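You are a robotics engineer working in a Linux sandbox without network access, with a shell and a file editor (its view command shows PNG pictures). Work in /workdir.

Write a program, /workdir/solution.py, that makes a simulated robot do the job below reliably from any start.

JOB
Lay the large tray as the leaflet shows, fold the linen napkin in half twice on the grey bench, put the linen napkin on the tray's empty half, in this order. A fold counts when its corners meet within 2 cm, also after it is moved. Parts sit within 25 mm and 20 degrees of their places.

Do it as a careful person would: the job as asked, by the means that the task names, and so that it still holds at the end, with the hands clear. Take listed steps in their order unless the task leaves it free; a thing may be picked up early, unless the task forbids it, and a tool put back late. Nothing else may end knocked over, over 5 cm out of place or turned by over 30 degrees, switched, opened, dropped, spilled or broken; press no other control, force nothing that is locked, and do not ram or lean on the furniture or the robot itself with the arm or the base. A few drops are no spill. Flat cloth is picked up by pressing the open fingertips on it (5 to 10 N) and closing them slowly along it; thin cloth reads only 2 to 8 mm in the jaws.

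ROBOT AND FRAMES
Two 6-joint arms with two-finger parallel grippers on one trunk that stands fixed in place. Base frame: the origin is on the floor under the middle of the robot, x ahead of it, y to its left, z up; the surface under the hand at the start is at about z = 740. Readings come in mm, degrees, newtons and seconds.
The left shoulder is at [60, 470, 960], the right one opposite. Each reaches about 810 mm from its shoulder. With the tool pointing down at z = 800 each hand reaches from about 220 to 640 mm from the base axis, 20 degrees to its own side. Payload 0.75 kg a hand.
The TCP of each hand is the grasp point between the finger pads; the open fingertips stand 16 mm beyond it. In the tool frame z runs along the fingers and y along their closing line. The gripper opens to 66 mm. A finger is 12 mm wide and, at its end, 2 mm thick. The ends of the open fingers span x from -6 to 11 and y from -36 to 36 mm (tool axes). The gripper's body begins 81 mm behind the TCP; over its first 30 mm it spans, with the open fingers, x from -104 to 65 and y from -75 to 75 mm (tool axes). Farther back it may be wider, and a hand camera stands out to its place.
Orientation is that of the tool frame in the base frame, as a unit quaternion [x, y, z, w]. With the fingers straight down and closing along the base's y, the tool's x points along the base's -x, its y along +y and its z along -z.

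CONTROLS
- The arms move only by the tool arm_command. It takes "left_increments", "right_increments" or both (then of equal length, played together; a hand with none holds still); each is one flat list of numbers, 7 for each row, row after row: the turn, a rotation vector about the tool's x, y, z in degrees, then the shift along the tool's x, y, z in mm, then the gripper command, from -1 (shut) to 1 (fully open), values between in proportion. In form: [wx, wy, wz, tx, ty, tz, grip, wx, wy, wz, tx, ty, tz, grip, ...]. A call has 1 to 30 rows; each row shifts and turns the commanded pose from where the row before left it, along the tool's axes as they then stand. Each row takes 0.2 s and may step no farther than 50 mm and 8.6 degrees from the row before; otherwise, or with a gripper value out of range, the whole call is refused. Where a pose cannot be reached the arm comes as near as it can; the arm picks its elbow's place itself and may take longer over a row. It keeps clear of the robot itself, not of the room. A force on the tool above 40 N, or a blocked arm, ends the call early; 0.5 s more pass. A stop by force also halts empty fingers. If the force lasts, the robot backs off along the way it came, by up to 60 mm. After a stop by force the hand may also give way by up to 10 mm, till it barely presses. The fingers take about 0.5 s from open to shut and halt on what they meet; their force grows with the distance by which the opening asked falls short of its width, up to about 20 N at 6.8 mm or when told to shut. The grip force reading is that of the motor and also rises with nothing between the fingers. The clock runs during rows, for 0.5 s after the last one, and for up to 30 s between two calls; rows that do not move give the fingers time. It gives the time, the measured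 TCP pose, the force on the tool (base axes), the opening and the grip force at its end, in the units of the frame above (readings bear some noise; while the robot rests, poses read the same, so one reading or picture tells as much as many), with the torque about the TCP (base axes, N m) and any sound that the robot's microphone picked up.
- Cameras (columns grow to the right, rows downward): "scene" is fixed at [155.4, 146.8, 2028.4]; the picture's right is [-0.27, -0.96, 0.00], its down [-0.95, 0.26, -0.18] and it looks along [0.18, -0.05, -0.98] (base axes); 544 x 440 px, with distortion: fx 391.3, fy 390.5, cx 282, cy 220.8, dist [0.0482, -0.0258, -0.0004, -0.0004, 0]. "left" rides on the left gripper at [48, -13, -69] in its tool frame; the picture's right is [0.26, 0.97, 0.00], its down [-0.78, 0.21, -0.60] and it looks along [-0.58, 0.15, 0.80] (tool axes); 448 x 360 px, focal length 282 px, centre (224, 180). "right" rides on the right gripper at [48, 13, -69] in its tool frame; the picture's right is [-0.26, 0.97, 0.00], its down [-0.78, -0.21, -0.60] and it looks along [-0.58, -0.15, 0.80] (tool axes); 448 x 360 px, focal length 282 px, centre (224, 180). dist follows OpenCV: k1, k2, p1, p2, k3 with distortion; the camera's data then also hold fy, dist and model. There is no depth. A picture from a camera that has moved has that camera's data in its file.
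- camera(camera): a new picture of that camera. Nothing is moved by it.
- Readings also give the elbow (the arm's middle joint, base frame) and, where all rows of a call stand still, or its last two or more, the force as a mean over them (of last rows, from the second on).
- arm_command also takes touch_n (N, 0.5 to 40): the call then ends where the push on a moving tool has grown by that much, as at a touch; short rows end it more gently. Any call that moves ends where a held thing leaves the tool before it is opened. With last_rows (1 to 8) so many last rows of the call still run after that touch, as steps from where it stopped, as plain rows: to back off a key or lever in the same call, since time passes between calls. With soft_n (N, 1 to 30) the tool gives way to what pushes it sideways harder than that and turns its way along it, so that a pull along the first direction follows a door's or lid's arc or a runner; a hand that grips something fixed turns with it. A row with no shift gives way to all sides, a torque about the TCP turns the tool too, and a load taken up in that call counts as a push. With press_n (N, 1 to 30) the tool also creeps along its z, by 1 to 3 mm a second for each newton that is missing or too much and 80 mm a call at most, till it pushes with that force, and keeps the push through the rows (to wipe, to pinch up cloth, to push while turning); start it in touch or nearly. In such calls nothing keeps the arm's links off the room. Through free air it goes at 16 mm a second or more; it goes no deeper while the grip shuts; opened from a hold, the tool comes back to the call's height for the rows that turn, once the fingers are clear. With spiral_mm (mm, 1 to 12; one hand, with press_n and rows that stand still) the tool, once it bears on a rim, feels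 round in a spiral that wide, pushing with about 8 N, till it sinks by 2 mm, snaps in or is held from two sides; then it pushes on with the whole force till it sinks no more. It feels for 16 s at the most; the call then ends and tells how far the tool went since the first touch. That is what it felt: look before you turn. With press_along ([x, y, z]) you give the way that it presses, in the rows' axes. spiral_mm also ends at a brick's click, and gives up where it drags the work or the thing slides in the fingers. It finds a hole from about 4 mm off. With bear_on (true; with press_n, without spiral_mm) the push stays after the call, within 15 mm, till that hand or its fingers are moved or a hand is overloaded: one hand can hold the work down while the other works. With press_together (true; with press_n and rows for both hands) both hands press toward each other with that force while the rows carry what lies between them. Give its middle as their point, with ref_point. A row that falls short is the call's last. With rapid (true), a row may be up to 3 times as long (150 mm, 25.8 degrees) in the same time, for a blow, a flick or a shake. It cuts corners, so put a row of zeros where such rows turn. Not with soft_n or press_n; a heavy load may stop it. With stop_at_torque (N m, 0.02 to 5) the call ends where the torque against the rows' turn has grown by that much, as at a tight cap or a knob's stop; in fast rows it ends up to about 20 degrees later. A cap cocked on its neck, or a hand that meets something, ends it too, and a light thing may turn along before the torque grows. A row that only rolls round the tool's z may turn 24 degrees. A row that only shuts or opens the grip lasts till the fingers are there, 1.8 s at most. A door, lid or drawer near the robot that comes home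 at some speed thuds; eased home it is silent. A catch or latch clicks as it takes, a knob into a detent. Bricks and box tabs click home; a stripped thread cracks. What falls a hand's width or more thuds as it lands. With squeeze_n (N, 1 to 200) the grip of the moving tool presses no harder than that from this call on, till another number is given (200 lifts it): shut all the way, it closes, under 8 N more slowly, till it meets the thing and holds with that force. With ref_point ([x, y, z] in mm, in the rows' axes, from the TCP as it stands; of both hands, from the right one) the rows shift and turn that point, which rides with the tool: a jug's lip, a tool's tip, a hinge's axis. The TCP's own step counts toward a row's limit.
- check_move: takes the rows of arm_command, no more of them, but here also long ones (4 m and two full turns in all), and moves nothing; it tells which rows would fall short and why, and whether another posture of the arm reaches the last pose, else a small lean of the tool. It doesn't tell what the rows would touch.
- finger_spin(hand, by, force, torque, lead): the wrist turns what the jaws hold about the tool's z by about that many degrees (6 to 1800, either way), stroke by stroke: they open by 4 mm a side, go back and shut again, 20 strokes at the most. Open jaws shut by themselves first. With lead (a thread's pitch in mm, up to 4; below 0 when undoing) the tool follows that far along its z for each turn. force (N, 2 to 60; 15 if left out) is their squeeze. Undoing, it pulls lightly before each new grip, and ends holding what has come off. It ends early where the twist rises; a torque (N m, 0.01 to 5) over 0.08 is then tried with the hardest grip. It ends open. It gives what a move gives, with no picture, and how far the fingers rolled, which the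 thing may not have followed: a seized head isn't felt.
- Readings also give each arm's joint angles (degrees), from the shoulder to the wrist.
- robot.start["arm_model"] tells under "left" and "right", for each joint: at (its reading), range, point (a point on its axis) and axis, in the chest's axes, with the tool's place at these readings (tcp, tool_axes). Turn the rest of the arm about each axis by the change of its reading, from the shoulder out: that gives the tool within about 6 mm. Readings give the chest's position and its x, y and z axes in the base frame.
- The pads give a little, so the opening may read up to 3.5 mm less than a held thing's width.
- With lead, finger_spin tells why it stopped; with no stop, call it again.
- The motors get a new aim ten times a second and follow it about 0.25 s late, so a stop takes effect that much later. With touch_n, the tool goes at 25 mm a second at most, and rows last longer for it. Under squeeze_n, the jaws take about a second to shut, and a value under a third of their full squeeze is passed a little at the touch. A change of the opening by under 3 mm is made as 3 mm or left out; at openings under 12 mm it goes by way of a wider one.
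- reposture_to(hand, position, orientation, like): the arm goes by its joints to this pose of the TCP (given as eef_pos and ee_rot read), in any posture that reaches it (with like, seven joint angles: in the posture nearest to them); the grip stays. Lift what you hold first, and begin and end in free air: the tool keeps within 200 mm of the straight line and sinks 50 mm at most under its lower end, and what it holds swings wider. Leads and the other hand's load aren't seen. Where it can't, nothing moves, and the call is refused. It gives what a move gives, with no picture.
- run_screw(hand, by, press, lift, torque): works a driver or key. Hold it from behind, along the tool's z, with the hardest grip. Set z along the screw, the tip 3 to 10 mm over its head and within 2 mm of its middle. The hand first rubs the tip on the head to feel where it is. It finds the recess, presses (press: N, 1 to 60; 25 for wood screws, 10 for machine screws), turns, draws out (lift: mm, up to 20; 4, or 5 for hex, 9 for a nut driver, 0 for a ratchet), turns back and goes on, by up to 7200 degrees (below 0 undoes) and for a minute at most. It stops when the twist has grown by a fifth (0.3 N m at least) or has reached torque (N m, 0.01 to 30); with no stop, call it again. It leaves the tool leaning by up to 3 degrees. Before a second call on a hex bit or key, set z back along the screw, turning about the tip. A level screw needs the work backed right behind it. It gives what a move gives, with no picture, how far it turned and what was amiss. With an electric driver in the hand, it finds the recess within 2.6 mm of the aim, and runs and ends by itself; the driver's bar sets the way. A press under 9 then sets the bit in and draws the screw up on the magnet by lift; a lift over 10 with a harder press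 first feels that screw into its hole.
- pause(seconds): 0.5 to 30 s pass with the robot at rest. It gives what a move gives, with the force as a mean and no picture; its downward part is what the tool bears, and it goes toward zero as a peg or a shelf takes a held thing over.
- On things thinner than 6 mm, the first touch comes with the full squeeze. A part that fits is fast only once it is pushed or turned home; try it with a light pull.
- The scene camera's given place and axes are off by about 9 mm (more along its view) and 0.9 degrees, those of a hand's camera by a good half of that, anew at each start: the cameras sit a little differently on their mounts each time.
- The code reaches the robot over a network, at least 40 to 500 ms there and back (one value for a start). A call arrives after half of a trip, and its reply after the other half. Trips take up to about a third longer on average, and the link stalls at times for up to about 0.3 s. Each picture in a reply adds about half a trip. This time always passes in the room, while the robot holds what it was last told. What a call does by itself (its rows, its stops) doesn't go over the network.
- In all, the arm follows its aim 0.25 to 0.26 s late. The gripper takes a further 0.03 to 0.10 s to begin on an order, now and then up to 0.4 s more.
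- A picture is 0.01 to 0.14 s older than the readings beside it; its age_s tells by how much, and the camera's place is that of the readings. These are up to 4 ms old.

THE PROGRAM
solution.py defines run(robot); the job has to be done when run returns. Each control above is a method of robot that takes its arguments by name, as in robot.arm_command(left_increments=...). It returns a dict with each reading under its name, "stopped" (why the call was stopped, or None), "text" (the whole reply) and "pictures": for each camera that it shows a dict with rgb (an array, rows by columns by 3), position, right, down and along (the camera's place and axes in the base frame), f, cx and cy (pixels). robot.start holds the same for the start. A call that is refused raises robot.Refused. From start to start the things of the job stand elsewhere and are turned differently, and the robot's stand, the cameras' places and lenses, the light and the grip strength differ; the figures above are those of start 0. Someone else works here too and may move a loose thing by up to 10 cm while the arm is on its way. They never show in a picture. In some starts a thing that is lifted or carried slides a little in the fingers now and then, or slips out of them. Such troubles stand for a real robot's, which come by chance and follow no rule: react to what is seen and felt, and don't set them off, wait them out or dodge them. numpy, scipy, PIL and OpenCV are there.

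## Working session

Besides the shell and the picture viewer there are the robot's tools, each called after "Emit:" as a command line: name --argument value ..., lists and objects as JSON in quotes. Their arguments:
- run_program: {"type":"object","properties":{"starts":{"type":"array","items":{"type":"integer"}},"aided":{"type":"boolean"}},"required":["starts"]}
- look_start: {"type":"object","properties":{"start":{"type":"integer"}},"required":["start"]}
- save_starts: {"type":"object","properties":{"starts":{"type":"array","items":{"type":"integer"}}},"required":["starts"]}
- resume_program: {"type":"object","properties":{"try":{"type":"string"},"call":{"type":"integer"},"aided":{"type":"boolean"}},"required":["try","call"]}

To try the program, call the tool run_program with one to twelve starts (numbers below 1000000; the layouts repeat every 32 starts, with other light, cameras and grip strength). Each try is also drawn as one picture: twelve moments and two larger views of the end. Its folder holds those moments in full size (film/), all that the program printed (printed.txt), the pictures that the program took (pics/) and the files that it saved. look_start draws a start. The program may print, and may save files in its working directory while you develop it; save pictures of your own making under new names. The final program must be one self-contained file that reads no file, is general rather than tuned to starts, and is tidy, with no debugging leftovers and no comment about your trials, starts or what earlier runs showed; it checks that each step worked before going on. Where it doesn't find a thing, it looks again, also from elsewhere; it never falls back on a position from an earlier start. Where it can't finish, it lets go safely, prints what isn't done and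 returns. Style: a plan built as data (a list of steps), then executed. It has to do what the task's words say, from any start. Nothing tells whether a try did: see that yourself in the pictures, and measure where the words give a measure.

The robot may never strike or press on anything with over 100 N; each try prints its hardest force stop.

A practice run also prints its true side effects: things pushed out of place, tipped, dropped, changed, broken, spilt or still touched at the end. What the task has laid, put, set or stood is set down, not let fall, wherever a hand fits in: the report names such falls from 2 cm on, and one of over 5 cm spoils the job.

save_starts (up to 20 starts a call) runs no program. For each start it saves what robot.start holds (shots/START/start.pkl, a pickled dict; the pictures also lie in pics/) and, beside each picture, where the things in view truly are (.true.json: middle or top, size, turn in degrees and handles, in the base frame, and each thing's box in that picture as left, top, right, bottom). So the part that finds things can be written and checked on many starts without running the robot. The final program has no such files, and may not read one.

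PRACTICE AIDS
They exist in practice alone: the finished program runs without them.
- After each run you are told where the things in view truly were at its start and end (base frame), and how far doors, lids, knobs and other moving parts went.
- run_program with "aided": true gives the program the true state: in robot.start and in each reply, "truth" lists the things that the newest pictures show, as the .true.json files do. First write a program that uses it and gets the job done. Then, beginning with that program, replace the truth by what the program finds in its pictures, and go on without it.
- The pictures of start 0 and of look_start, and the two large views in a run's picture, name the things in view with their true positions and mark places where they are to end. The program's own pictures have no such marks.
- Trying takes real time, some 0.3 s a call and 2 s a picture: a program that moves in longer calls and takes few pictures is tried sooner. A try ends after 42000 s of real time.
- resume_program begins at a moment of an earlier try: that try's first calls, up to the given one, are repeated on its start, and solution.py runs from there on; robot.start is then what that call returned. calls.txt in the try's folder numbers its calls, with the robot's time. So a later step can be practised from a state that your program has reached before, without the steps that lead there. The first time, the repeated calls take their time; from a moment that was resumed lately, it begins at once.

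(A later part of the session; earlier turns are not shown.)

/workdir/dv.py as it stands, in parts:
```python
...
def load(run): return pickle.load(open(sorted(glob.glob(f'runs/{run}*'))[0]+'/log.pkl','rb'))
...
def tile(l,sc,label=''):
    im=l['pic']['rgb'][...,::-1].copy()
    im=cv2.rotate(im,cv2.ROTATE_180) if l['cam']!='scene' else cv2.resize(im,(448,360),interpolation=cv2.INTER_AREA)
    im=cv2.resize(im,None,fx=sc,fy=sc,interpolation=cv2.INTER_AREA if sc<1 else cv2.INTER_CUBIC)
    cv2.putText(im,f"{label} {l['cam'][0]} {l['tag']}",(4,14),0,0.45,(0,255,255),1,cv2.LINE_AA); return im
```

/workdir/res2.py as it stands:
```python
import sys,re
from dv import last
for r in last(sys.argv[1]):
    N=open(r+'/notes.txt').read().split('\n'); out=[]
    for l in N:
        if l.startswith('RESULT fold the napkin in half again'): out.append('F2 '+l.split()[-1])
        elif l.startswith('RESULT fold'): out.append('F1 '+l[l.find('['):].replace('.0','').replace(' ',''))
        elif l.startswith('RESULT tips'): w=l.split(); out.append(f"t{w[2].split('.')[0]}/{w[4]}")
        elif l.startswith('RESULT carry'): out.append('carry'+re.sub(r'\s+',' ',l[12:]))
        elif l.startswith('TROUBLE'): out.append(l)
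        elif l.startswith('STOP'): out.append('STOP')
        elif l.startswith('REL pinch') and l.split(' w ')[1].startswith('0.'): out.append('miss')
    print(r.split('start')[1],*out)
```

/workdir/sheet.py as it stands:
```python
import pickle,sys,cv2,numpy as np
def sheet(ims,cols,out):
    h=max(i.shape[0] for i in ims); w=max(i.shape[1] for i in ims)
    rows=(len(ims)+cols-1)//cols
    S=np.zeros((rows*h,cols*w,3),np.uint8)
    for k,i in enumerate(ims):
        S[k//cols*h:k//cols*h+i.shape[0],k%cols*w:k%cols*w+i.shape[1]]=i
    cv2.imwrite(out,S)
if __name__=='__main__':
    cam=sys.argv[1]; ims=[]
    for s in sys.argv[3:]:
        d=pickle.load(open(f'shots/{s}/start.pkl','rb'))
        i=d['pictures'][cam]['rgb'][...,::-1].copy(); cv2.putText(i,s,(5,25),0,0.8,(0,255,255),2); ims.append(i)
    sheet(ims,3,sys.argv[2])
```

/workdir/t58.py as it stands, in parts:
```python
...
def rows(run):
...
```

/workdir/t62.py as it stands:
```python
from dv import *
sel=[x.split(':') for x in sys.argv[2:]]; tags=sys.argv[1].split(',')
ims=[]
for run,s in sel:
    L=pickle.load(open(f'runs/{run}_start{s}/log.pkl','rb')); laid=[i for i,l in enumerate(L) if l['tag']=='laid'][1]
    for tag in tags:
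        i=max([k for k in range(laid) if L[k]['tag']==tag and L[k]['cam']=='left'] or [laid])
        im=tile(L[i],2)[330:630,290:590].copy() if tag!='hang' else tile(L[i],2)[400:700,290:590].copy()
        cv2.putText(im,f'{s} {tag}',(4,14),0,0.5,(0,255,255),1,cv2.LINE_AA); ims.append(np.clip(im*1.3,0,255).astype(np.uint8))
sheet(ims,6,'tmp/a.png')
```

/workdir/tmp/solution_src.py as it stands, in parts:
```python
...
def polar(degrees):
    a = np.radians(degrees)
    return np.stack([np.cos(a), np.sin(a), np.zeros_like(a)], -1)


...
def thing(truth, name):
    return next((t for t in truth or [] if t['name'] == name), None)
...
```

Emit:
run_program --starts '[288,289,290,291,292,293,294,295,296,297,298,299]' --aided true

```text
start 288: the program ran to its end; ended at 253 s after 96 calls; force stops 0; side effects: none; picture: runs/046_start288/film.png
truly, at the start (base frame, mm): green saucer middle [326.0, 265.0, 751.0], turned -85.0 degrees; green cup middle [639.0, 252.0, 771.0], turned 117.0 degrees; sugar sachet middle [566.0, -303.0, 781.0], turned -78.0 degrees; linen napkin middle [400.0, -50.0, 740.0], its own corners [[255.0, 85.0, 740.0], [265.0, -195.0, 740.0], [545.0, -185.0, 740.0], [535.0, 95.0, 740.0]], 100% lying open; grey bench top [560.0, -150.0, 740.0], turned -90.0 degrees; tray's empty half top [390.0, -332.0, 748.0], turned -90.0 degrees; microwave timer dial middle [550.0, 827.0, 1007.0], turned to 0.0 degrees (shut 0.0, open 300.0); microwave power dial middle [550.0, 827.0, 1104.0], turned to 180.0 degrees (shut 0.0, open 180.0); large wooden tray middle [390.0, -415.0, 748.0], turned -90.0 degrees
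truly, at the end (base frame, mm): green saucer middle [326.0, 265.0, 751.0], turned -85.0 degrees; green cup middle [639.0, 252.0, 771.0], turned 117.0 degrees; sugar sachet middle [566.0, -303.0, 781.0], turned -78.0 degrees; linen napkin middle [440.0, -54.0, 744.0], its own corners [[361.0, -10.0, 744.0], [357.0, -10.0, 740.0], [366.0, -14.0, 740.0], [364.0, -16.0, 743.0]], 19% lying open; grey bench top [560.0, -150.0, 740.0], turned -90.0 degrees; tray's empty half top [390.0, -332.0, 748.0], turned -90.0 degrees; large wooden tray middle [390.0, -415.0, 748.0], turned -90.0 degrees
truly, parts that move: microwave timer dial turns from 0 (shut) to 300 (open) degrees: 0 at the start, 0 to 0 on the way, 0 at the end; microwave power dial turns from 0 (shut) to 180 (open) degrees: 180 at the start, 180 to 180 on the way, 180 at the end

start 289: the program ran to its end; ended at 269 s after 118 calls; force stops 0; side effects: none; picture: runs/046_start289/film.png
truly, at the start (base frame, mm): green saucer middle [337.0, 254.0, 751.0], turned -117.0 degrees; green cup middle [594.0, 213.0, 771.0], turned 32.0 degrees; sugar sachet middle [635.0, -357.0, 781.0], turned -95.0 degrees; linen napkin middle [450.0, -50.0, 740.0], its own corners [[305.0, 85.0, 740.0], [315.0, -195.0, 740.0], [595.0, -185.0, 740.0], [585.0, 95.0, 740.0]], 100% lying open; grey bench top [610.0, -150.0, 740.0], turned -90.0 degrees; tray's empty half top [440.0, -332.0, 748.0], turned -90.0 degrees; large wooden tray middle [440.0, -415.0, 748.0], turned -90.0 degrees; sugar holder middle [635.0, -357.0, 752.0], turned -95.0 degrees
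truly, at the end (base frame, mm): green saucer middle [337.0, 254.0, 751.0], turned -117.0 degrees; green cup middle [594.0, 213.0, 771.0], turned 32.0 degrees; sugar sachet middle [635.0, -357.0, 781.0], turned -95.0 degrees; linen napkin middle [432.0, -32.0, 745.0], its own corners [[376.0, 29.0, 744.0], [377.0, 34.0, 744.0], [377.0, 38.0, 740.0], [384.0, 38.0, 741.0]], 20% lying open; grey bench top [610.0, -150.0, 740.0], turned -90.0 degrees; tray's empty half top [440.0, -332.0, 748.0], turned -90.0 degrees; large wooden tray middle [440.0, -415.0, 748.0], turned -90.0 degrees

start 290: the program ran to its end; ended at 245 s after 105 calls; force stops 0; side effects: none; picture: runs/046_start290/film.png
truly, at the start (base frame, mm): green saucer middle [366.0, 304.0, 751.0], turned -102.0 degrees; green cup middle [646.0, 289.0, 771.0], turned 149.0 degrees; sugar sachet middle [629.0, -267.0, 781.0], turned -84.0 degrees; linen napkin middle [450.0, 50.0, 740.0], its own corners [[305.0, 185.0, 740.0], [315.0, -95.0, 740.0], [595.0, -85.0, 740.0], [585.0, 195.0, 740.0]], 100% lying open; grey bench top [610.0, -50.0, 740.0], turned -90.0 degrees; tray's empty half top [440.0, -232.0, 748.0], turned -90.0 degrees
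truly, at the end (base frame, mm): green saucer middle [366.0, 304.0, 751.0], turned -102.0 degrees; green cup middle [646.0, 289.0, 771.0], turned 149.0 degrees; sugar sachet middle [629.0, -267.0, 781.0], turned -84.0 degrees; linen napkin middle [451.0, -8.0, 745.0], its own corners [[386.0, 39.0, 741.0], [387.0, 36.0, 748.0], [380.0, 44.0, 742.0], [379.0, 36.0, 742.0]], 18% lying open; grey bench top [610.0, -50.0, 740.0], turned -90.0 degrees; tray's empty half top [440.0, -232.0, 748.0], turned -90.0 degrees; large wooden tray middle [440.0, -315.0, 748.0], turned -90.0 degrees

start 291: the program ran to its end; ended at 248 s after 102 calls; force stops 0; side effects: none; picture: runs/046_start291/film.png
truly, at the start (base frame, mm): green saucer middle [417.0, 437.0, 751.0], turned 99.0 degrees; green cup middle [656.0, 191.0, 771.0], turned 133.0 degrees; sugar sachet middle [572.0, -59.0, 781.0], turned -113.0 degrees; linen napkin middle [343.0, 234.0, 740.0], its own corners [[204.0, 375.0, 740.0], [202.0, 95.0, 740.0], [482.0, 93.0, 740.0], [484.0, 373.0, 740.0]], 100% lying open; grey bench top [560.0, 100.0, 740.0], turned -90.0 degrees; tray's empty half top [390.0, -82.0, 748.0], turned -90.0 degrees; large wooden tray middle [390.0, -165.0, 748.0], turned -90.0 degrees; sugar holder middle [572.0, -59.0, 752.0], turned -113.0 degrees
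truly, at the end (base frame, mm): green saucer middle [417.0, 437.0, 751.0], turned 99.0 degrees; green cup middle [656.0, 191.0, 771.0], turned 133.0 degrees; sugar sachet middle [572.0, -59.0, 781.0], turned -113.0 degrees; linen napkin middle [417.0, 100.0, 744.0], its own corners [[368.0, 175.0, 740.0], [366.0, 176.0, 750.0], [367.0, 172.0, 749.0], [361.0, 148.0, 741.0]], 19% lying open; grey bench top [560.0, 100.0, 740.0], turned -90.0 degrees; tray's empty half top [390.0, -82.0, 748.0], turned -90.0 degrees

start 292: the program ran to its end; ended at 260 s after 128 calls; force stops 0; side effects: none; picture: runs/046_start292/film.png
truly, at the start (base frame, mm): green saucer middle [359.0, 208.0, 751.0], turned -117.0 degrees; green cup middle [550.0, 223.0, 771.0], turned -72.0 degrees; sugar sachet middle [649.0, -346.0, 781.0], turned -92.0 degrees; linen napkin middle [481.0, -106.0, 740.0], its own corners [[335.0, 28.0, 740.0], [347.0, -252.0, 740.0], [627.0, -240.0, 740.0], [615.0, 40.0, 740.0]], 100% lying open; grey bench top [610.0, -200.0, 740.0], turned -90.0 degrees; tray's empty half top [440.0, -382.0, 748.0], turned -90.0 degrees; large wooden tray middle [440.0, -465.0, 748.0], turned -90.0 degrees; sugar holder middle [649.0, -346.0, 752.0], turned -92.0 degrees
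truly, at the end (base frame, mm): green saucer middle [359.0, 208.0, 751.0], turned -117.0 degrees; green cup middle [550.0, 223.0, 771.0], turned -72.0 degrees; sugar sachet middle [649.0, -346.0, 781.0], turned -92.0 degrees; linen napkin middle [434.0, 6.0, 746.0], its own corners [[381.0, 60.0, 749.0], [382.0, 64.0, 743.0], [383.0, 69.0, 742.0], [380.0, 64.0, 750.0]], 18% lying open; grey bench top [610.0, -200.0, 740.0], turned -90.0 degrees; tray's empty half top [440.0, -382.0, 748.0], turned -90.0 degrees; large wooden tray middle [440.0, -465.0, 748.0], turned -90.0 degrees

start 293: the program ran to its end; ended at 217 s after 95 calls; force stops 0; side effects: none; picture: runs/046_start293/film.png
truly, at the start (base frame, mm): green saucer middle [366.0, 334.0, 751.0], turned 16.0 degrees; green cup middle [634.0, 200.0, 771.0], turned 46.0 degrees; sugar sachet middle [581.0, -113.0, 781.0], turned -66.0 degrees; linen napkin middle [400.0, 0.0, 740.0], its own corners [[255.0, 135.0, 740.0], [265.0, -145.0, 740.0], [545.0, -135.0, 740.0], [535.0, 145.0, 740.0]], 100% lying open; grey bench top [560.0, -100.0, 740.0], turned -90.0 degrees; tray's empty half top [390.0, -282.0, 748.0], turned -90.0 degrees; microwave timer dial middle [550.0, 877.0, 1007.0], turned to 0.0 degrees (shut 0.0, open 300.0); large wooden tray middle [390.0, -365.0, 748.0], turned -90.0 degrees; sugar holder middle [581.0, -113.0, 752.0], turned -66.0 degrees
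truly, at the end (base frame, mm): green saucer middle [366.0, 334.0, 751.0], turned 16.0 degrees; green cup middle [634.0, 200.0, 771.0], turned 46.0 degrees; sugar sachet middle [581.0, -113.0, 781.0], turned -67.0 degrees; linen napkin middle [397.0, -22.0, 745.0], its own corners [[339.0, 44.0, 740.0], [336.0, 38.0, 742.0], [334.0, 45.0, 741.0], [332.0, 37.0, 741.0]], 19% lying open; grey bench top [560.0, -100.0, 740.0], turned -90.0 degrees; tray's empty half top [390.0, -282.0, 748.0], turned -90.0 degrees; large wooden tray middle [390.0, -365.0, 748.0], turned -90.0 degrees
truly, parts that move: microwave timer dial turns from 0 (shut) to 300 (open) degrees: 0 at the start, 0 to 0 on the way, 0 at the end

start 294: the program ran to its end; ended at 207 s after 93 calls; force stops 0; side effects: none; picture: runs/046_start294/film.png
truly, at the start (base frame, mm): green saucer middle [328.0, 146.0, 751.0], turned 71.0 degrees; green cup middle [638.0, 180.0, 771.0], turned -68.0 degrees; sugar sachet middle [625.0, -276.0, 781.0], turned -76.0 degrees; linen napkin middle [450.0, -100.0, 740.0], its own corners [[305.0, 35.0, 740.0], [315.0, -245.0, 740.0], [595.0, -235.0, 740.0], [585.0, 45.0, 740.0]], 100% lying open; grey bench top [610.0, -200.0, 740.0], turned -90.0 degrees; tray's empty half top [440.0, -382.0, 748.0], turned -90.0 degrees; microwave timer dial middle [600.0, 777.0, 1007.0], turned to 0.0 degrees (shut 0.0, open 300.0); large wooden tray middle [440.0, -465.0, 748.0], turned -90.0 degrees; sugar holder middle [625.0, -276.0, 752.0], turned -76.0 degrees
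truly, at the end (base frame, mm): green saucer middle [328.0, 146.0, 751.0], turned 71.0 degrees; green cup middle [638.0, 180.0, 771.0], turned -68.0 degrees; sugar sachet middle [625.0, -276.0, 781.0], turned -76.0 degrees; linen napkin middle [431.0, -3.0, 744.0], its own corners [[368.0, 60.0, 747.0], [368.0, 58.0, 746.0], [376.0, 65.0, 742.0], [374.0, 65.0, 747.0]], 18% lying open; grey bench top [610.0, -200.0, 740.0], turned -90.0 degrees; tray's empty half top [440.0, -382.0, 748.0], turned -90.0 degrees; large wooden tray middle [440.0, -465.0, 748.0], turned -90.0 degrees
truly, parts that move: microwave timer dial turns from 0 (shut) to 300 (open) degrees: 0 at the start, 0 to 0 on the way, 0 at the end

start 295: the program ran to its end; ended at 209 s after 93 calls; force stops 0; side effects: none; picture: runs/046_start295/film.png
truly, at the start (base frame, mm): green saucer middle [338.0, 184.0, 751.0], turned -86.0 degrees; green cup middle [524.0, 92.0, 771.0], turned -37.0 degrees; sugar sachet middle [629.0, -354.0, 781.0], turned -80.0 degrees; linen napkin middle [450.0, -150.0, 740.0], its own corners [[305.0, -15.0, 740.0], [315.0, -295.0, 740.0], [595.0, -285.0, 740.0], [585.0, -5.0, 740.0]], 100% lying open; grey bench top [610.0, -250.0, 740.0], turned -90.0 degrees; tray's empty half top [440.0, -432.0, 748.0], turned -90.0 degrees; large wooden tray middle [440.0, -515.0, 748.0], turned -90.0 degrees; sugar holder middle [629.0, -354.0, 752.0], turned -80.0 degrees; leaflet middle [781.0, -471.0, 873.0], turned -86.0 degrees
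truly, at the end (base frame, mm): green saucer middle [338.0, 184.0, 751.0], turned -86.0 degrees; green cup middle [524.0, 92.0, 771.0], turned -37.0 degrees; sugar sachet middle [629.0, -354.0, 781.0], turned -80.0 degrees; linen napkin middle [399.0, -67.0, 746.0], its own corners [[309.0, -43.0, 745.0], [308.0, -50.0, 740.0], [338.0, 0.0, 740.0], [339.0, -7.0, 742.0]], 21% lying open; grey bench top [610.0, -250.0, 740.0], turned -90.0 degrees; tray's empty half top [440.0, -432.0, 748.0], turned -90.0 degrees; large wooden tray middle [440.0, -515.0, 748.0], turned -90.0 degrees

start 296: the program ran to its end; ended at 247 s after 108 calls; force stops 0; side effects: none; picture: runs/046_start296/film.png
truly, at the start (base frame, mm): green saucer middle [335.0, 175.0, 751.0], turned 176.0 degrees; green cup middle [521.0, 274.0, 771.0], turned 164.0 degrees; sugar sachet middle [625.0, -260.0, 781.0], turned -106.0 degrees; linen napkin middle [450.0, -50.0, 740.0], its own corners [[305.0, 85.0, 740.0], [315.0, -195.0, 740.0], [595.0, -185.0, 740.0], [585.0, 95.0, 740.0]], 100% lying open; grey bench top [610.0, -150.0, 740.0], turned -90.0 degrees; tray's empty half top [440.0, -332.0, 748.0], turned -90.0 degrees; large wooden tray middle [440.0, -415.0, 748.0], turned -90.0 degrees; sugar holder middle [625.0, -260.0, 752.0], turned -106.0 degrees
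truly, at the end (base frame, mm): green saucer middle [335.0, 175.0, 751.0], turned 176.0 degrees; green cup middle [521.0, 274.0, 771.0], turned 164.0 degrees; sugar sachet middle [625.0, -260.0, 781.0], turned -106.0 degrees; linen napkin middle [423.0, 8.0, 744.0], its own corners [[366.0, 68.0, 743.0], [369.0, 67.0, 741.0], [367.0, 74.0, 740.0], [368.0, 69.0, 747.0]], 19% lying open; grey bench top [610.0, -150.0, 740.0], turned -90.0 degrees; tray's empty half top [440.0, -332.0, 748.0], turned -90.0 degrees; large wooden tray middle [440.0, -415.0, 748.0], turned -90.0 degrees

start 297: the program ran to its end; ended at 281 s after 109 calls; force stops 0; side effects: none; picture: runs/046_start297/film.png
truly, at the start (base frame, mm): green saucer middle [356.0, 323.0, 751.0], turned -86.0 degrees; green cup middle [665.0, 180.0, 771.0], turned -74.0 degrees; sugar sachet middle [629.0, -223.0, 781.0], turned -75.0 degrees; linen napkin middle [442.0, 42.0, 740.0], its own corners [[290.0, 168.0, 740.0], [316.0, -110.0, 740.0], [594.0, -84.0, 740.0], [568.0, 194.0, 740.0]], 100% lying open; grey bench top [610.0, -50.0, 740.0], turned -90.0 degrees; tray's empty half top [440.0, -232.0, 748.0], turned -90.0 degrees; brass finial middle [400.0, -1040.0, 775.0], turned -90.0 degrees; brass finial middle [450.0, -1040.0, 775.0], turned -90.0 degrees; dark post middle [400.0, -1090.0, 830.0], turned -90.0 degrees; dark post middle [450.0, -1090.0, 830.0], turned -90.0 degrees; brass finial middle [500.0, -1040.0, 775.0], turned -90.0 degrees; dark post middle [500.0, -1090.0, 830.0], turned -90.0 degrees
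truly, at the end (base frame, mm): green saucer middle [356.0, 323.0, 751.0], turned -86.0 degrees; green cup middle [665.0, 180.0, 771.0], turned -74.0 degrees; sugar sachet middle [629.0, -223.0, 781.0], turned -75.0 degrees; linen napkin middle [433.0, -11.0, 745.0], its own corners [[367.0, 51.0, 740.0], [366.0, 54.0, 743.0], [361.0, 43.0, 743.0], [372.0, 41.0, 741.0]], 20% lying open; grey bench top [610.0, -50.0, 740.0], turned -90.0 degrees; tray's empty half top [440.0, -232.0, 748.0], turned -90.0 degrees; large wooden tray middle [440.0, -315.0, 748.0], turned -90.0 degrees

start 298: the program ran to its end; ended at 214 s after 94 calls; force stops 0; side effects: none; picture: runs/046_start298/film.png
truly, at the start (base frame, mm): green saucer middle [368.0, 233.0, 751.0], turned -86.0 degrees; green cup middle [552.0, 271.0, 771.0], turned 130.0 degrees; sugar sachet middle [582.0, -230.0, 781.0], turned -88.0 degrees; linen napkin middle [381.0, -53.0, 740.0], its own corners [[248.0, 94.0, 740.0], [234.0, -186.0, 740.0], [514.0, -199.0, 740.0], [528.0, 80.0, 740.0]], 100% lying open; grey bench top [560.0, -150.0, 740.0], turned -90.0 degrees; tray's empty half top [390.0, -332.0, 748.0], turned -90.0 degrees; large wooden tray middle [390.0, -415.0, 748.0], turned -90.0 degrees
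truly, at the end (base frame, mm): green saucer middle [368.0, 233.0, 751.0], turned -86.0 degrees; green cup middle [552.0, 271.0, 771.0], turned 130.0 degrees; sugar sachet middle [582.0, -230.0, 781.0], turned -88.0 degrees; linen napkin middle [433.0, -2.0, 744.0], its own corners [[372.0, 61.0, 743.0], [373.0, 61.0, 741.0], [375.0, 69.0, 740.0], [379.0, 72.0, 743.0]], 19% lying open; grey bench top [560.0, -150.0, 740.0], turned -90.0 degrees; tray's empty half top [390.0, -332.0, 748.0], turned -90.0 degrees; large wooden tray middle [390.0, -415.0, 748.0], turned -90.0 degrees

start 299: the program ran to its end; ended at 224 s after 107 calls; force stops 0; side effects: none; picture: runs/046_start299/film.png
truly, at the start (base frame, mm): green saucer middle [400.0, 396.0, 751.0], turned -84.0 degrees; green cup middle [582.0, 274.0, 771.0], turned -81.0 degrees; sugar sachet middle [566.0, -218.0, 781.0], turned -94.0 degrees; linen napkin middle [386.0, 16.0, 740.0], its own corners [[239.0, 148.0, 740.0], [254.0, -131.0, 740.0], [533.0, -116.0, 740.0], [518.0, 163.0, 740.0]], 100% lying open; grey bench top [560.0, -100.0, 740.0], turned -90.0 degrees; tray's empty half top [390.0, -282.0, 748.0], turned -90.0 degrees; brass finial middle [350.0, -1090.0, 775.0], turned -90.0 degrees; brass finial middle [400.0, -1090.0, 775.0], turned -90.0 degrees; dark post middle [350.0, -1140.0, 830.0], turned -90.0 degrees
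truly, at the end (base frame, mm): green saucer middle [400.0, 396.0, 751.0], turned -84.0 degrees; green cup middle [582.0, 274.0, 771.0], turned -81.0 degrees; sugar sachet middle [566.0, -218.0, 781.0], turned -94.0 degrees; linen napkin middle [431.0, 3.0, 745.0], its own corners [[371.0, 58.0, 740.0], [374.0, 61.0, 746.0], [368.0, 54.0, 740.0], [365.0, 53.0, 741.0]], 18% lying open; grey bench top [560.0, -100.0, 740.0], turned -90.0 degrees; tray's empty half top [390.0, -282.0, 748.0], turned -90.0 degrees; large wooden tray middle [390.0, -365.0, 748.0], turned -90.0 degrees
```

```bash
cd /workdir; python3 t58.py 046 | cut -c1-170; python3 res2.py 046; grep -h -E "plan fold|lean changed|STOP" runs/046_start295/notes.txt | cut -c1-150
```

```text
288 w-1 F1  -6 -13 | w [2.0, 6.8] [2.0, 2.4] [2.0, 2.4] z[2.3, 2.7] | bo,bi,ti rel to: [ -2,  1] [  5,  8] [  1,  7] = 10 seen 10 
289 w-1 F1  20  11 | w [2.1, 2.1] [2.1, 2.1] [2.1, 2.1] z[2.3, 2.2] | bo,bi,ti rel to: [  1,  5] [  7,-14] [  8,-20] = 26 seen 22 
290 w+1 F1  -6 -13 | w [1.9, 2.3] [1.9, 2.2] [1.9, 2.2] z[2.2, 2.5] | bo,bi,ti rel to: [ -1,  7] [ 13, -4] [  5, 12] = 18 seen 21 
291 w+1 F1  27   4 | w [6.2, 2.2] [1.9, 2.2] [1.9, 2.2] z[2.3, 2.2] | bo,bi,ti rel to: [ -2, -0] [ -2,-28] [ -2, -4] = 28 seen 4 
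292 w-1 F1   7   9 | w [1.9, 2.3] [1.9, 2.3] [1.9, 2.3] z[1.9, 2.1] | bo,bi,ti rel to: [-13, 15] [  3, -6] [  2, -8] = 27 seen 29 
293 w+1 F1  -3  -4 | w [2.0, 2.3] [2.0, 2.3] [1.7, 2.3] z[2.9, 3.0] | bo,bi,ti rel to: [ -3,  6] [  4, -1] [  2,  7] = 10 seen 10 
294 w-1 F1   4   1 | w [6.3, 2.2] [1.9, 2.2] [1.9, 2.2] z[2.6, 1.9] | bo,bi,ti rel to: [ -2,  0] [  6, -7] [  6, -5] = 11 seen 10 
295 w-1 F1   1  -2 | w [1.8, 8.6] [1.8, 2.3] [1.6, 2.3] z[1.5, 2.8] | bo,bi,ti rel to: [ -1,  7] [ 41,-34] [ 38,-27] = 58 seen 8 
296 w-1 F1   4   6 | w [1.8, 3.6] [1.8, 2.0] [1.8, 2.0] z[2.8, 2.5] | bo,bi,ti rel to: [  3,  1] [  9, -9] [  5, -7] = 13 seen 23 
297 w+1 F1   9  11 | w [1.9, 1.9] [1.9, 1.9] [1.8, 1.9] z[1.6, 1.9] | bo,bi,ti rel to: [ -1, -3] [ -6,-13] [  5,-11] = 14 seen 15 
298 w-1 F1  16  -0 | w [2.1, 2.1] [2.1, 2.1] [2.1, 2.1] z[2.5, 3.1] | bo,bi,ti rel to: [  4, -3] [  6,-11] [  7,-11] = 13 seen 14 
299 w+1 F1   6  -4 | w [6.1, 5.3] [1.9, 2.3] [1.9, 2.3] z[2.7, 2.1] | bo,bi,ti rel to: [ -2,  8] [ 13,-13] [  2,  3] = 26 seen 29 
288 F1 [6,13,13,6] F2 10 t9/10
289 F1 [20,11,11,20] F2 26 t22/26 t18/13 t17/12
290 F1 [6,13,13,6] F2 18 t20/18 t13/12
291 F1 [28,4,4,28] F2 30 t4/30
292 F1 [7,9,9,7] F2 27 t29/27 t18/18 t24/27 t14/12
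293 F1 [4,5,5,4] F2 10 t9/10
294 F1 [5,2,2,5] F2 11 t9/11
295 F1 [1,2,2,1] F2 58 t8/58
296 F1 [4,6,6,4] STOP F2 13 t23/13 t10/9
297 F1 [9,11,11,9] F2 14 t14/14
298 F1 [17,6,6,17] F2 13 t14/13
299 F1 [7,5,5,7] F2 26 t29/26 t14/13
plan fold [ 444.  -152.4  740. ] 92.02 to [ 400. -120.  740.] 175.0 [ 16. -30.  20.] [ -4. -30. -20.] ease 4.28 run 145.0 half 124.0
plan fold [405.1 -73.5 740. ] 84.72 to [425. -60. 740.] 105.0 [ 36.  30. -30.] [36. 30. 10.] ease 1.23 run 178.0 half 41.77
lean changed left 2 -4.0 [0.6 4.4]
lean changed left 2 -4.0 [1.1 4.1]
lean changed left 2 -8.0 [-0.7  6.1]
```

```bash
cd /workdir && for f in runs/040_*/notes.txt; do grep "REL probe" $f | tr '\n' ' '; echo; done; python3 t62.py pinch,hang 046:295 046:296 046:297 046:293 046:291 046:294; python3 - <<'E'
from dv import *
L=pickle.load(open('runs/046_start295/log.pkl','rb'))
i=[k for k,l in enumerate(L) if l['tag']=='laid'][1]
a=cv2.imread('tmp/a.png'); ims=[tile(L[k],1.0,str(k)) for k in (i-4,i-2,i+1,i+2)]
b=np.hstack(ims); b=cv2.resize(b,(a.shape[1],b.shape[0]*a.shape[1]//b.shape[1])); cv2.imwrite('tmp/a.png',np.vstack([a,b]))
E
```

```text
REL probe [1.5, 1.5, 1.9, 1.9, 1.5, 1.5] REL probe [1.9, 1.9, 2.3, 2.7, 1.9, 1.9] 
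REL probe [1.8, 1.8, 2.0, 2.0, 1.8, 1.8] REL probe [2.0, 2.2, 2.2, 2.8, 2.0, 2.0] 
REL probe [2.0, 2.0, 2.0, 2.0, 2.0, 2.0] REL probe [2.0, 2.0, 2.3, 2.3, 2.0, 2.0] 
REL probe [1.9, 1.9, 2.2, 1.9, 1.9, 1.9] REL probe [1.9, 1.9, 2.2, 2.2, 1.9, 1.9] 
REL probe [2.2, 1.6, 2.2, 1.9, 2.2, 1.6] REL probe [1.9, 2.2, 2.4, 2.4, 1.9, 2.2] 
REL probe [1.6, 1.6, 1.9, 1.9, 1.6, 1.6] REL probe [1.9, 1.9, 2.2, 2.5, 1.9, 1.9] 
REL probe [1.9, 1.7, 2.1, 1.9, 1.9, 1.7] REL probe [2.1, 2.1, 2.3, 2.3, 1.9, 2.1] 
REL probe [1.6, 1.8, 2.0, 2.0, 1.6, 1.8] REL probe [2.0, 2.2, 2.3, 2.5, 2.0, 2.2] 
REL probe [1.9, 1.8, 1.9, 2.2, 1.9, 1.8] REL probe [2.0, 2.2, 2.5, 2.4, 2.0, 2.2] 
REL probe [1.6, 1.6, 2.0, 2.0, 1.6, 1.6] REL probe [2.0, 2.0, 2.3, 2.3, 2.0, 2.0] 
REL probe [1.9, 2.2, 2.2, 2.2, 1.9, 2.2] REL probe [1.9, 2.2, 2.2, 2.6, 1.9, 2.2] 
REL probe [1.9, 1.9, 1.9, 1.9, 1.9, 1.9] REL probe [1.9, 1.9, 2.2, 2.2, 1.9, 1.9] 
```

View /workdir/tmp/a.png

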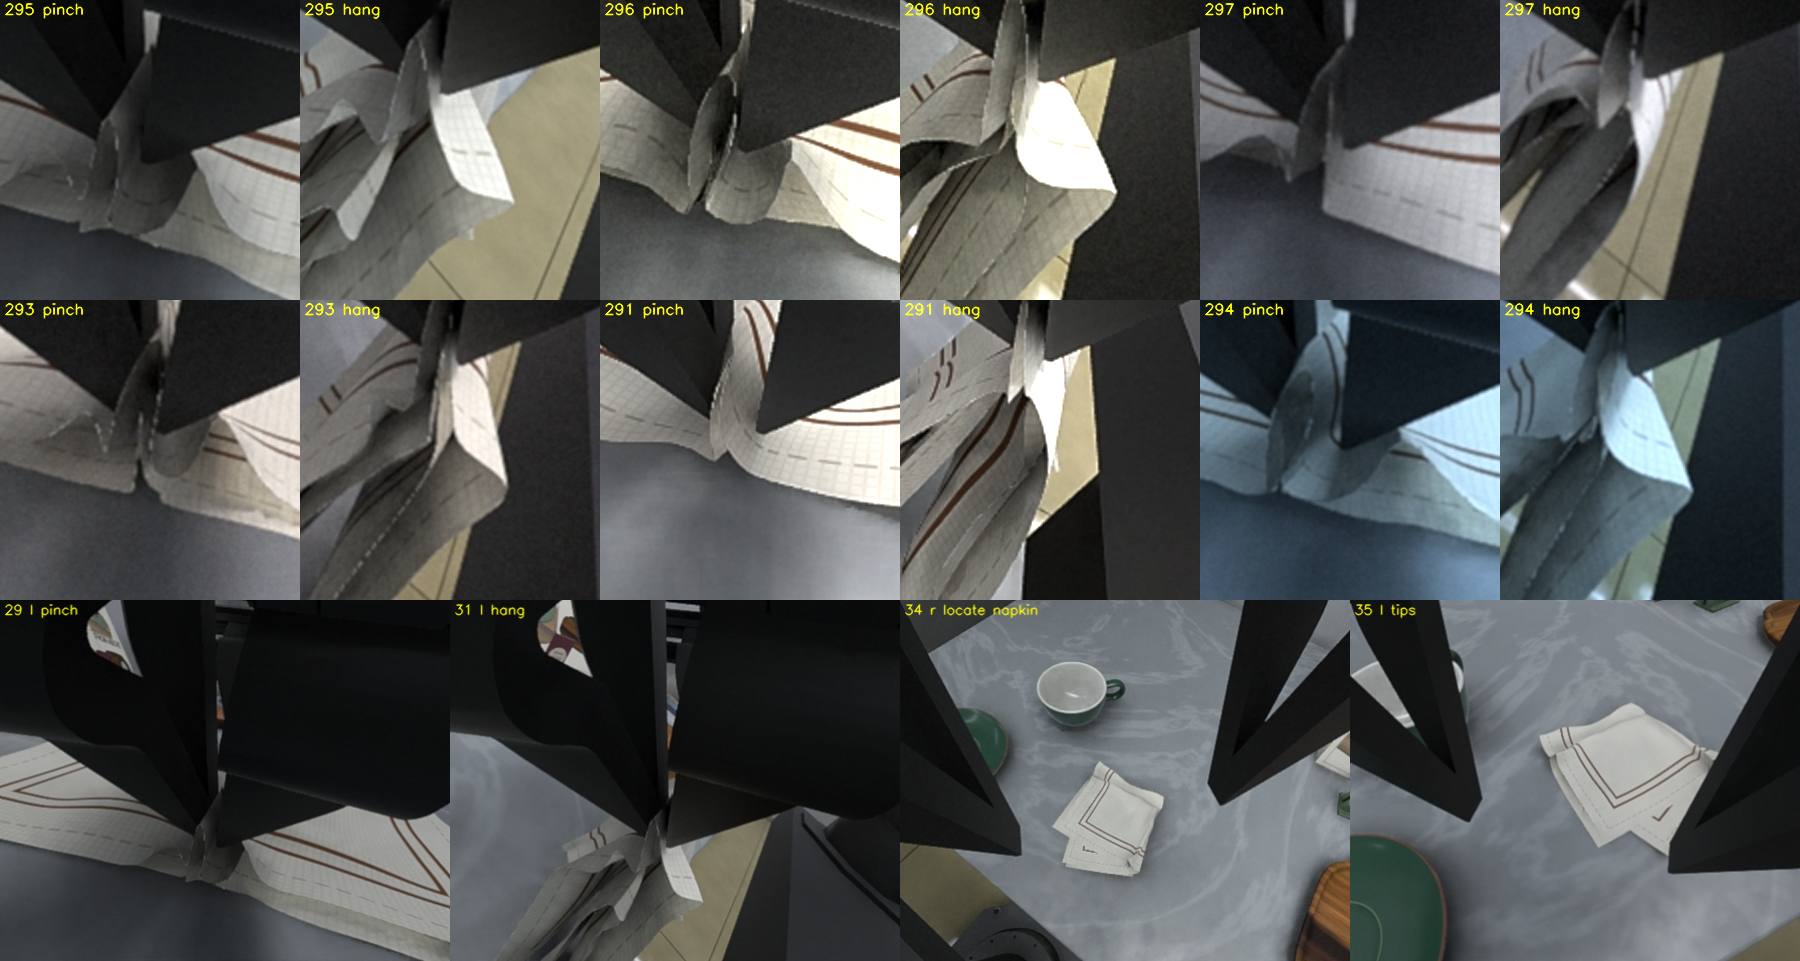

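```bash
cd /workdir && cat > t64.py <<'E'
from t58 import *
out=[]
for run in sys.argv[1:]:
    for r in rows(run):
        s=r['s']; L=pickle.load(open(f'runs/{run}_start{s}/log.pkl','rb')); laid=[i for i,l in enumerate(L) if l['tag']=='laid']
        g=lambda l:A(thing(l['truth'],'linen napkin')['own_corners'])
        p=max(k for k in range(laid[1]) if L[k]['tag']=='pinch'); b=max(k for k in range(p) if L[k]['tag'].startswith('locate nap'))
        c0,c1=g(L[b]),g(L[p]); p1=max(k for k in range(laid[0]) if L[k]['tag']=='pinch'); f=g(L[p1])
        rear=f[:,0]<f[:,0].mean(); upper=rear if r['w1']>0 else ~rear
        ax=polar(r['ang']-90); fr=(c0-c0.mean(0))@ax>0; d=(c1-c0)@ax
        o=[-d[upper&fr][0],d[upper&~fr][0]]; i=[-d[~upper&fr][0],d[~upper&~fr][0]]
        inner=max(np.hypot(*(r['pts'][1]-r['pts'][0])),np.hypot(*r['pts'][2]))
        out.append((inner,f"{s:>3} inner {inner:2.0f} all {r['spread']:2.0f} F1 {r['f1'][0][0]:3.0f} outer {o[0]:3.0f} {o[1]:3.0f} inner {i[0]:3.0f} {i[1]:3.0f} slip {sum(o)-sum(i):3.0f} w {r['w']} {r['up'][0]} z {r['zs'][0]}"))
for _,l in sorted(out): print(l)
E
python3 t64.py 039 040 041 046 | cut -c1-120
```

```text
262 inner  6 all  6 F1   0 outer  33  34 inner  31  33 slip   3 w [2.0, 2.2] 2.0 z 2.5
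202 inner  6 all  6 F1   2 outer  39  31 inner  30  29 slip  10 w [2.0, 2.2] 2.0 z 2.0
224 inner  7 all 16 F1   1 outer  36  45 inner  33  40 slip   9 w [1.9, 1.9] 1.9 z 2.1
256 inner  7 all 12 F1  -6 outer  28  38 inner  28  42 slip  -3 w [1.9, 5.4] 1.9 z 2.5
197 inner  7 all 11 F1   7 outer  26  38 inner  35  36 slip  -6 w [2.0, 2.0] 1.7 z 3.2
194 inner  7 all 12 F1  -2 outer  32  36 inner  36  33 slip  -1 w [2.0, 2.0] 2.0 z 1.9
264 inner  7 all 22 F1   1 outer  34  34 inner  30  34 slip   4 w [2.1, 2.1] 2.1 z 2.9
265 inner  7 all  8 F1   7 outer  40  33 inner  40  32 slip   2 w [1.9, 2.1] 1.9 z 2.1
226 inner  8 all 14 F1  -2 outer  42  33 inner  42  30 slip   3 w [2.0, 2.0] 2.0 z 2.0
235 inner  8 all 10 F1   2 outer  37  36 inner  34  35 slip   4 w [2.2, 2.2] 2.0 z 2.5
260 inner  8 all  9 F1   4 outer  39  33 inner  36  36 slip  -0 w [2.0, 2.2] 2.0 z 2.6
237 inner  9 all 12 F1  -5 outer  29  35 inner  28  34 slip   3 w [2.0, 2.0] 2.0 z 2.8
267 inner  9 all 12 F1   4 outer  34  30 inner  29  30 slip   5 w [6.5, 2.3] 1.9 z 2.4
288 inner 10 all 10 F1  -6 outer  41  31 inner  42  36 slip  -6 w [2.0, 6.8] 2.0 z 2.3
266 inner 10 all 15 F1   7 outer  39  32 inner  35  34 slip   2 w [1.9, 2.1] 1.9 z 2.2
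229 inner 10 all 20 F1   4 outer  40  36 inner  43  36 slip  -3 w [1.9, 1.9] 1.9 z 2.6
293 inner 10 all 10 F1  -3 outer  32  41 inner  31  36 slip   6 w [2.0, 2.3] 1.7 z 2.9
294 inner 11 all 11 F1   4 outer  37  35 inner  32  33 slip   6 w [6.3, 2.2] 1.9 z 2.6
296 inner 12 all 13 F1   4 outer  39  39 inner  37  34 slip   6 w [1.8, 3.6] 1.8 z 2.8
263 inner 12 all 12 F1 -11 outer  33  32 inner  34  35 slip  -4 w [1.9, 2.2] 1.9 z 2.0
297 inner 12 all 14 F1   9 outer  37  31 inner  43  30 slip  -5 w [1.9, 1.9] 1.8 z 1.6
192 inner 13 all 17 F1  -3 outer  23  37 inner  24  37 slip  -1 w [1.8, 3.1] 1.8 z 2.6
298 inner 13 all 13 F1  16 outer  32  33 inner  38  36 slip  -9 w [2.1, 2.1] 2.1 z 2.5
259 inner 14 all 14 F1   4 outer  40  33 inner  41  35 slip  -2 w [1.9, 2.2] 1.9 z 2.2
195 inner 14 all 14 F1   9 outer  29  33 inner  27  34 slip   0 w [2.0, 2.2] 2.0 z 2.2
228 inner 14 all 15 F1  -3 outer  32  33 inner  32  36 slip  -2 w [5.4, 6.2] 1.9 z 2.0
196 inner 15 all 17 F1  -5 outer  29  39 inner  27  37 slip   5 w [1.9, 4.6] 1.9 z 1.9
257 inner 15 all 15 F1  -2 outer  32  33 inner  33  33 slip  -2 w [2.0, 2.2] 2.0 z 1.3
238 inner 16 all 25 F1  -2 outer  39  40 inner  32  37 slip  10 w [1.9, 2.2] 1.9 z 3.0
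258 inner 16 all 16 F1   6 outer  41  36 inner  35  32 slip  10 w [1.9, 2.1] 1.9 z 2.2
203 inner 16 all 16 F1  -2 outer  35  32 inner  36  32 slip  -1 w [1.8, 2.2] 1.8 z 2.5
290 inner 18 all 18 F1  -6 outer  44  36 inner  39  31 slip  10 w [1.9, 2.3] 1.9 z 2.2
231 inner 19 all 31 F1   0 outer  35  32 inner  39  34 slip  -6 w [2.1, 2.1] 1.9 z 2.2
225 inner 20 all 20 F1  -8 outer  42  37 inner  35  33 slip  11 w [2.0, 2.2] 2.0 z 1.9
227 inner 21 all 25 F1  -1 outer  39  38 inner  34  37 slip   6 w [1.9, 2.2] 1.9 z 2.1
289 inner 22 all 26 F1  20 outer  36  37 inner  33  35 slip   4 w [2.1, 2.1] 2.1 z 2.3
193 inner 23 all 26 F1  -9 outer  31  36 inner  34  35 slip  -3 w [3.6, 4.3] 1.8 z 1.9
199 inner 24 all 24 F1  -2 outer  24  31 inner  21  31 slip   2 w [4.9, 4.2] 1.9 z 2.2
206 inner 24 all 24 F1  -3 outer  28  28 inner  29  34 slip  -7 w [3.5, 2.1] 1.8 z 2.2
299 inner 26 all 26 F1   6 outer  26  32 inner  26  31 slip   1 w [6.1, 5.3] 1.9 z 2.7
292 inner 26 all 27 F1   7 outer  41  40 inner  40  37 slip   4 w [1.9, 2.3] 1.9 z 1.9
291 inner 28 all 28 F1  27 outer  24  32 inner  25  25 slip   7 w [6.2, 2.2] 1.9 z 2.3
239 inner 29 all 29 F1  12 outer  41  38 inner  36  37 slip   6 w [1.9, 1.9] 1.9 z 2.0
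261 inner 39 all 42 F1   9 outer  35  33 inner  33  33 slip   2 w [4.0, 2.1] 1.8 z 2.7
201 inner 39 all 43 F1  -7 outer  27  30 inner  26  29 slip   2 w [4.2, 3.0] 1.7 z 2.5
233 inner 46 all 46 F1  18 outer  43  35 inner  19  36 slip  23 w [2.0, 5.2] 1.8 z 2.0
207 inner 48 all 49 F1   7 outer  24  37 inner  24  39 slip  -2 w [3.1, 2.2] 1.6 z 2.0
295 inner 58 all 58 F1   1 outer  34  42 inner  32  37 slip   7 w [1.8, 8.6] 1.6 z 1.5
```

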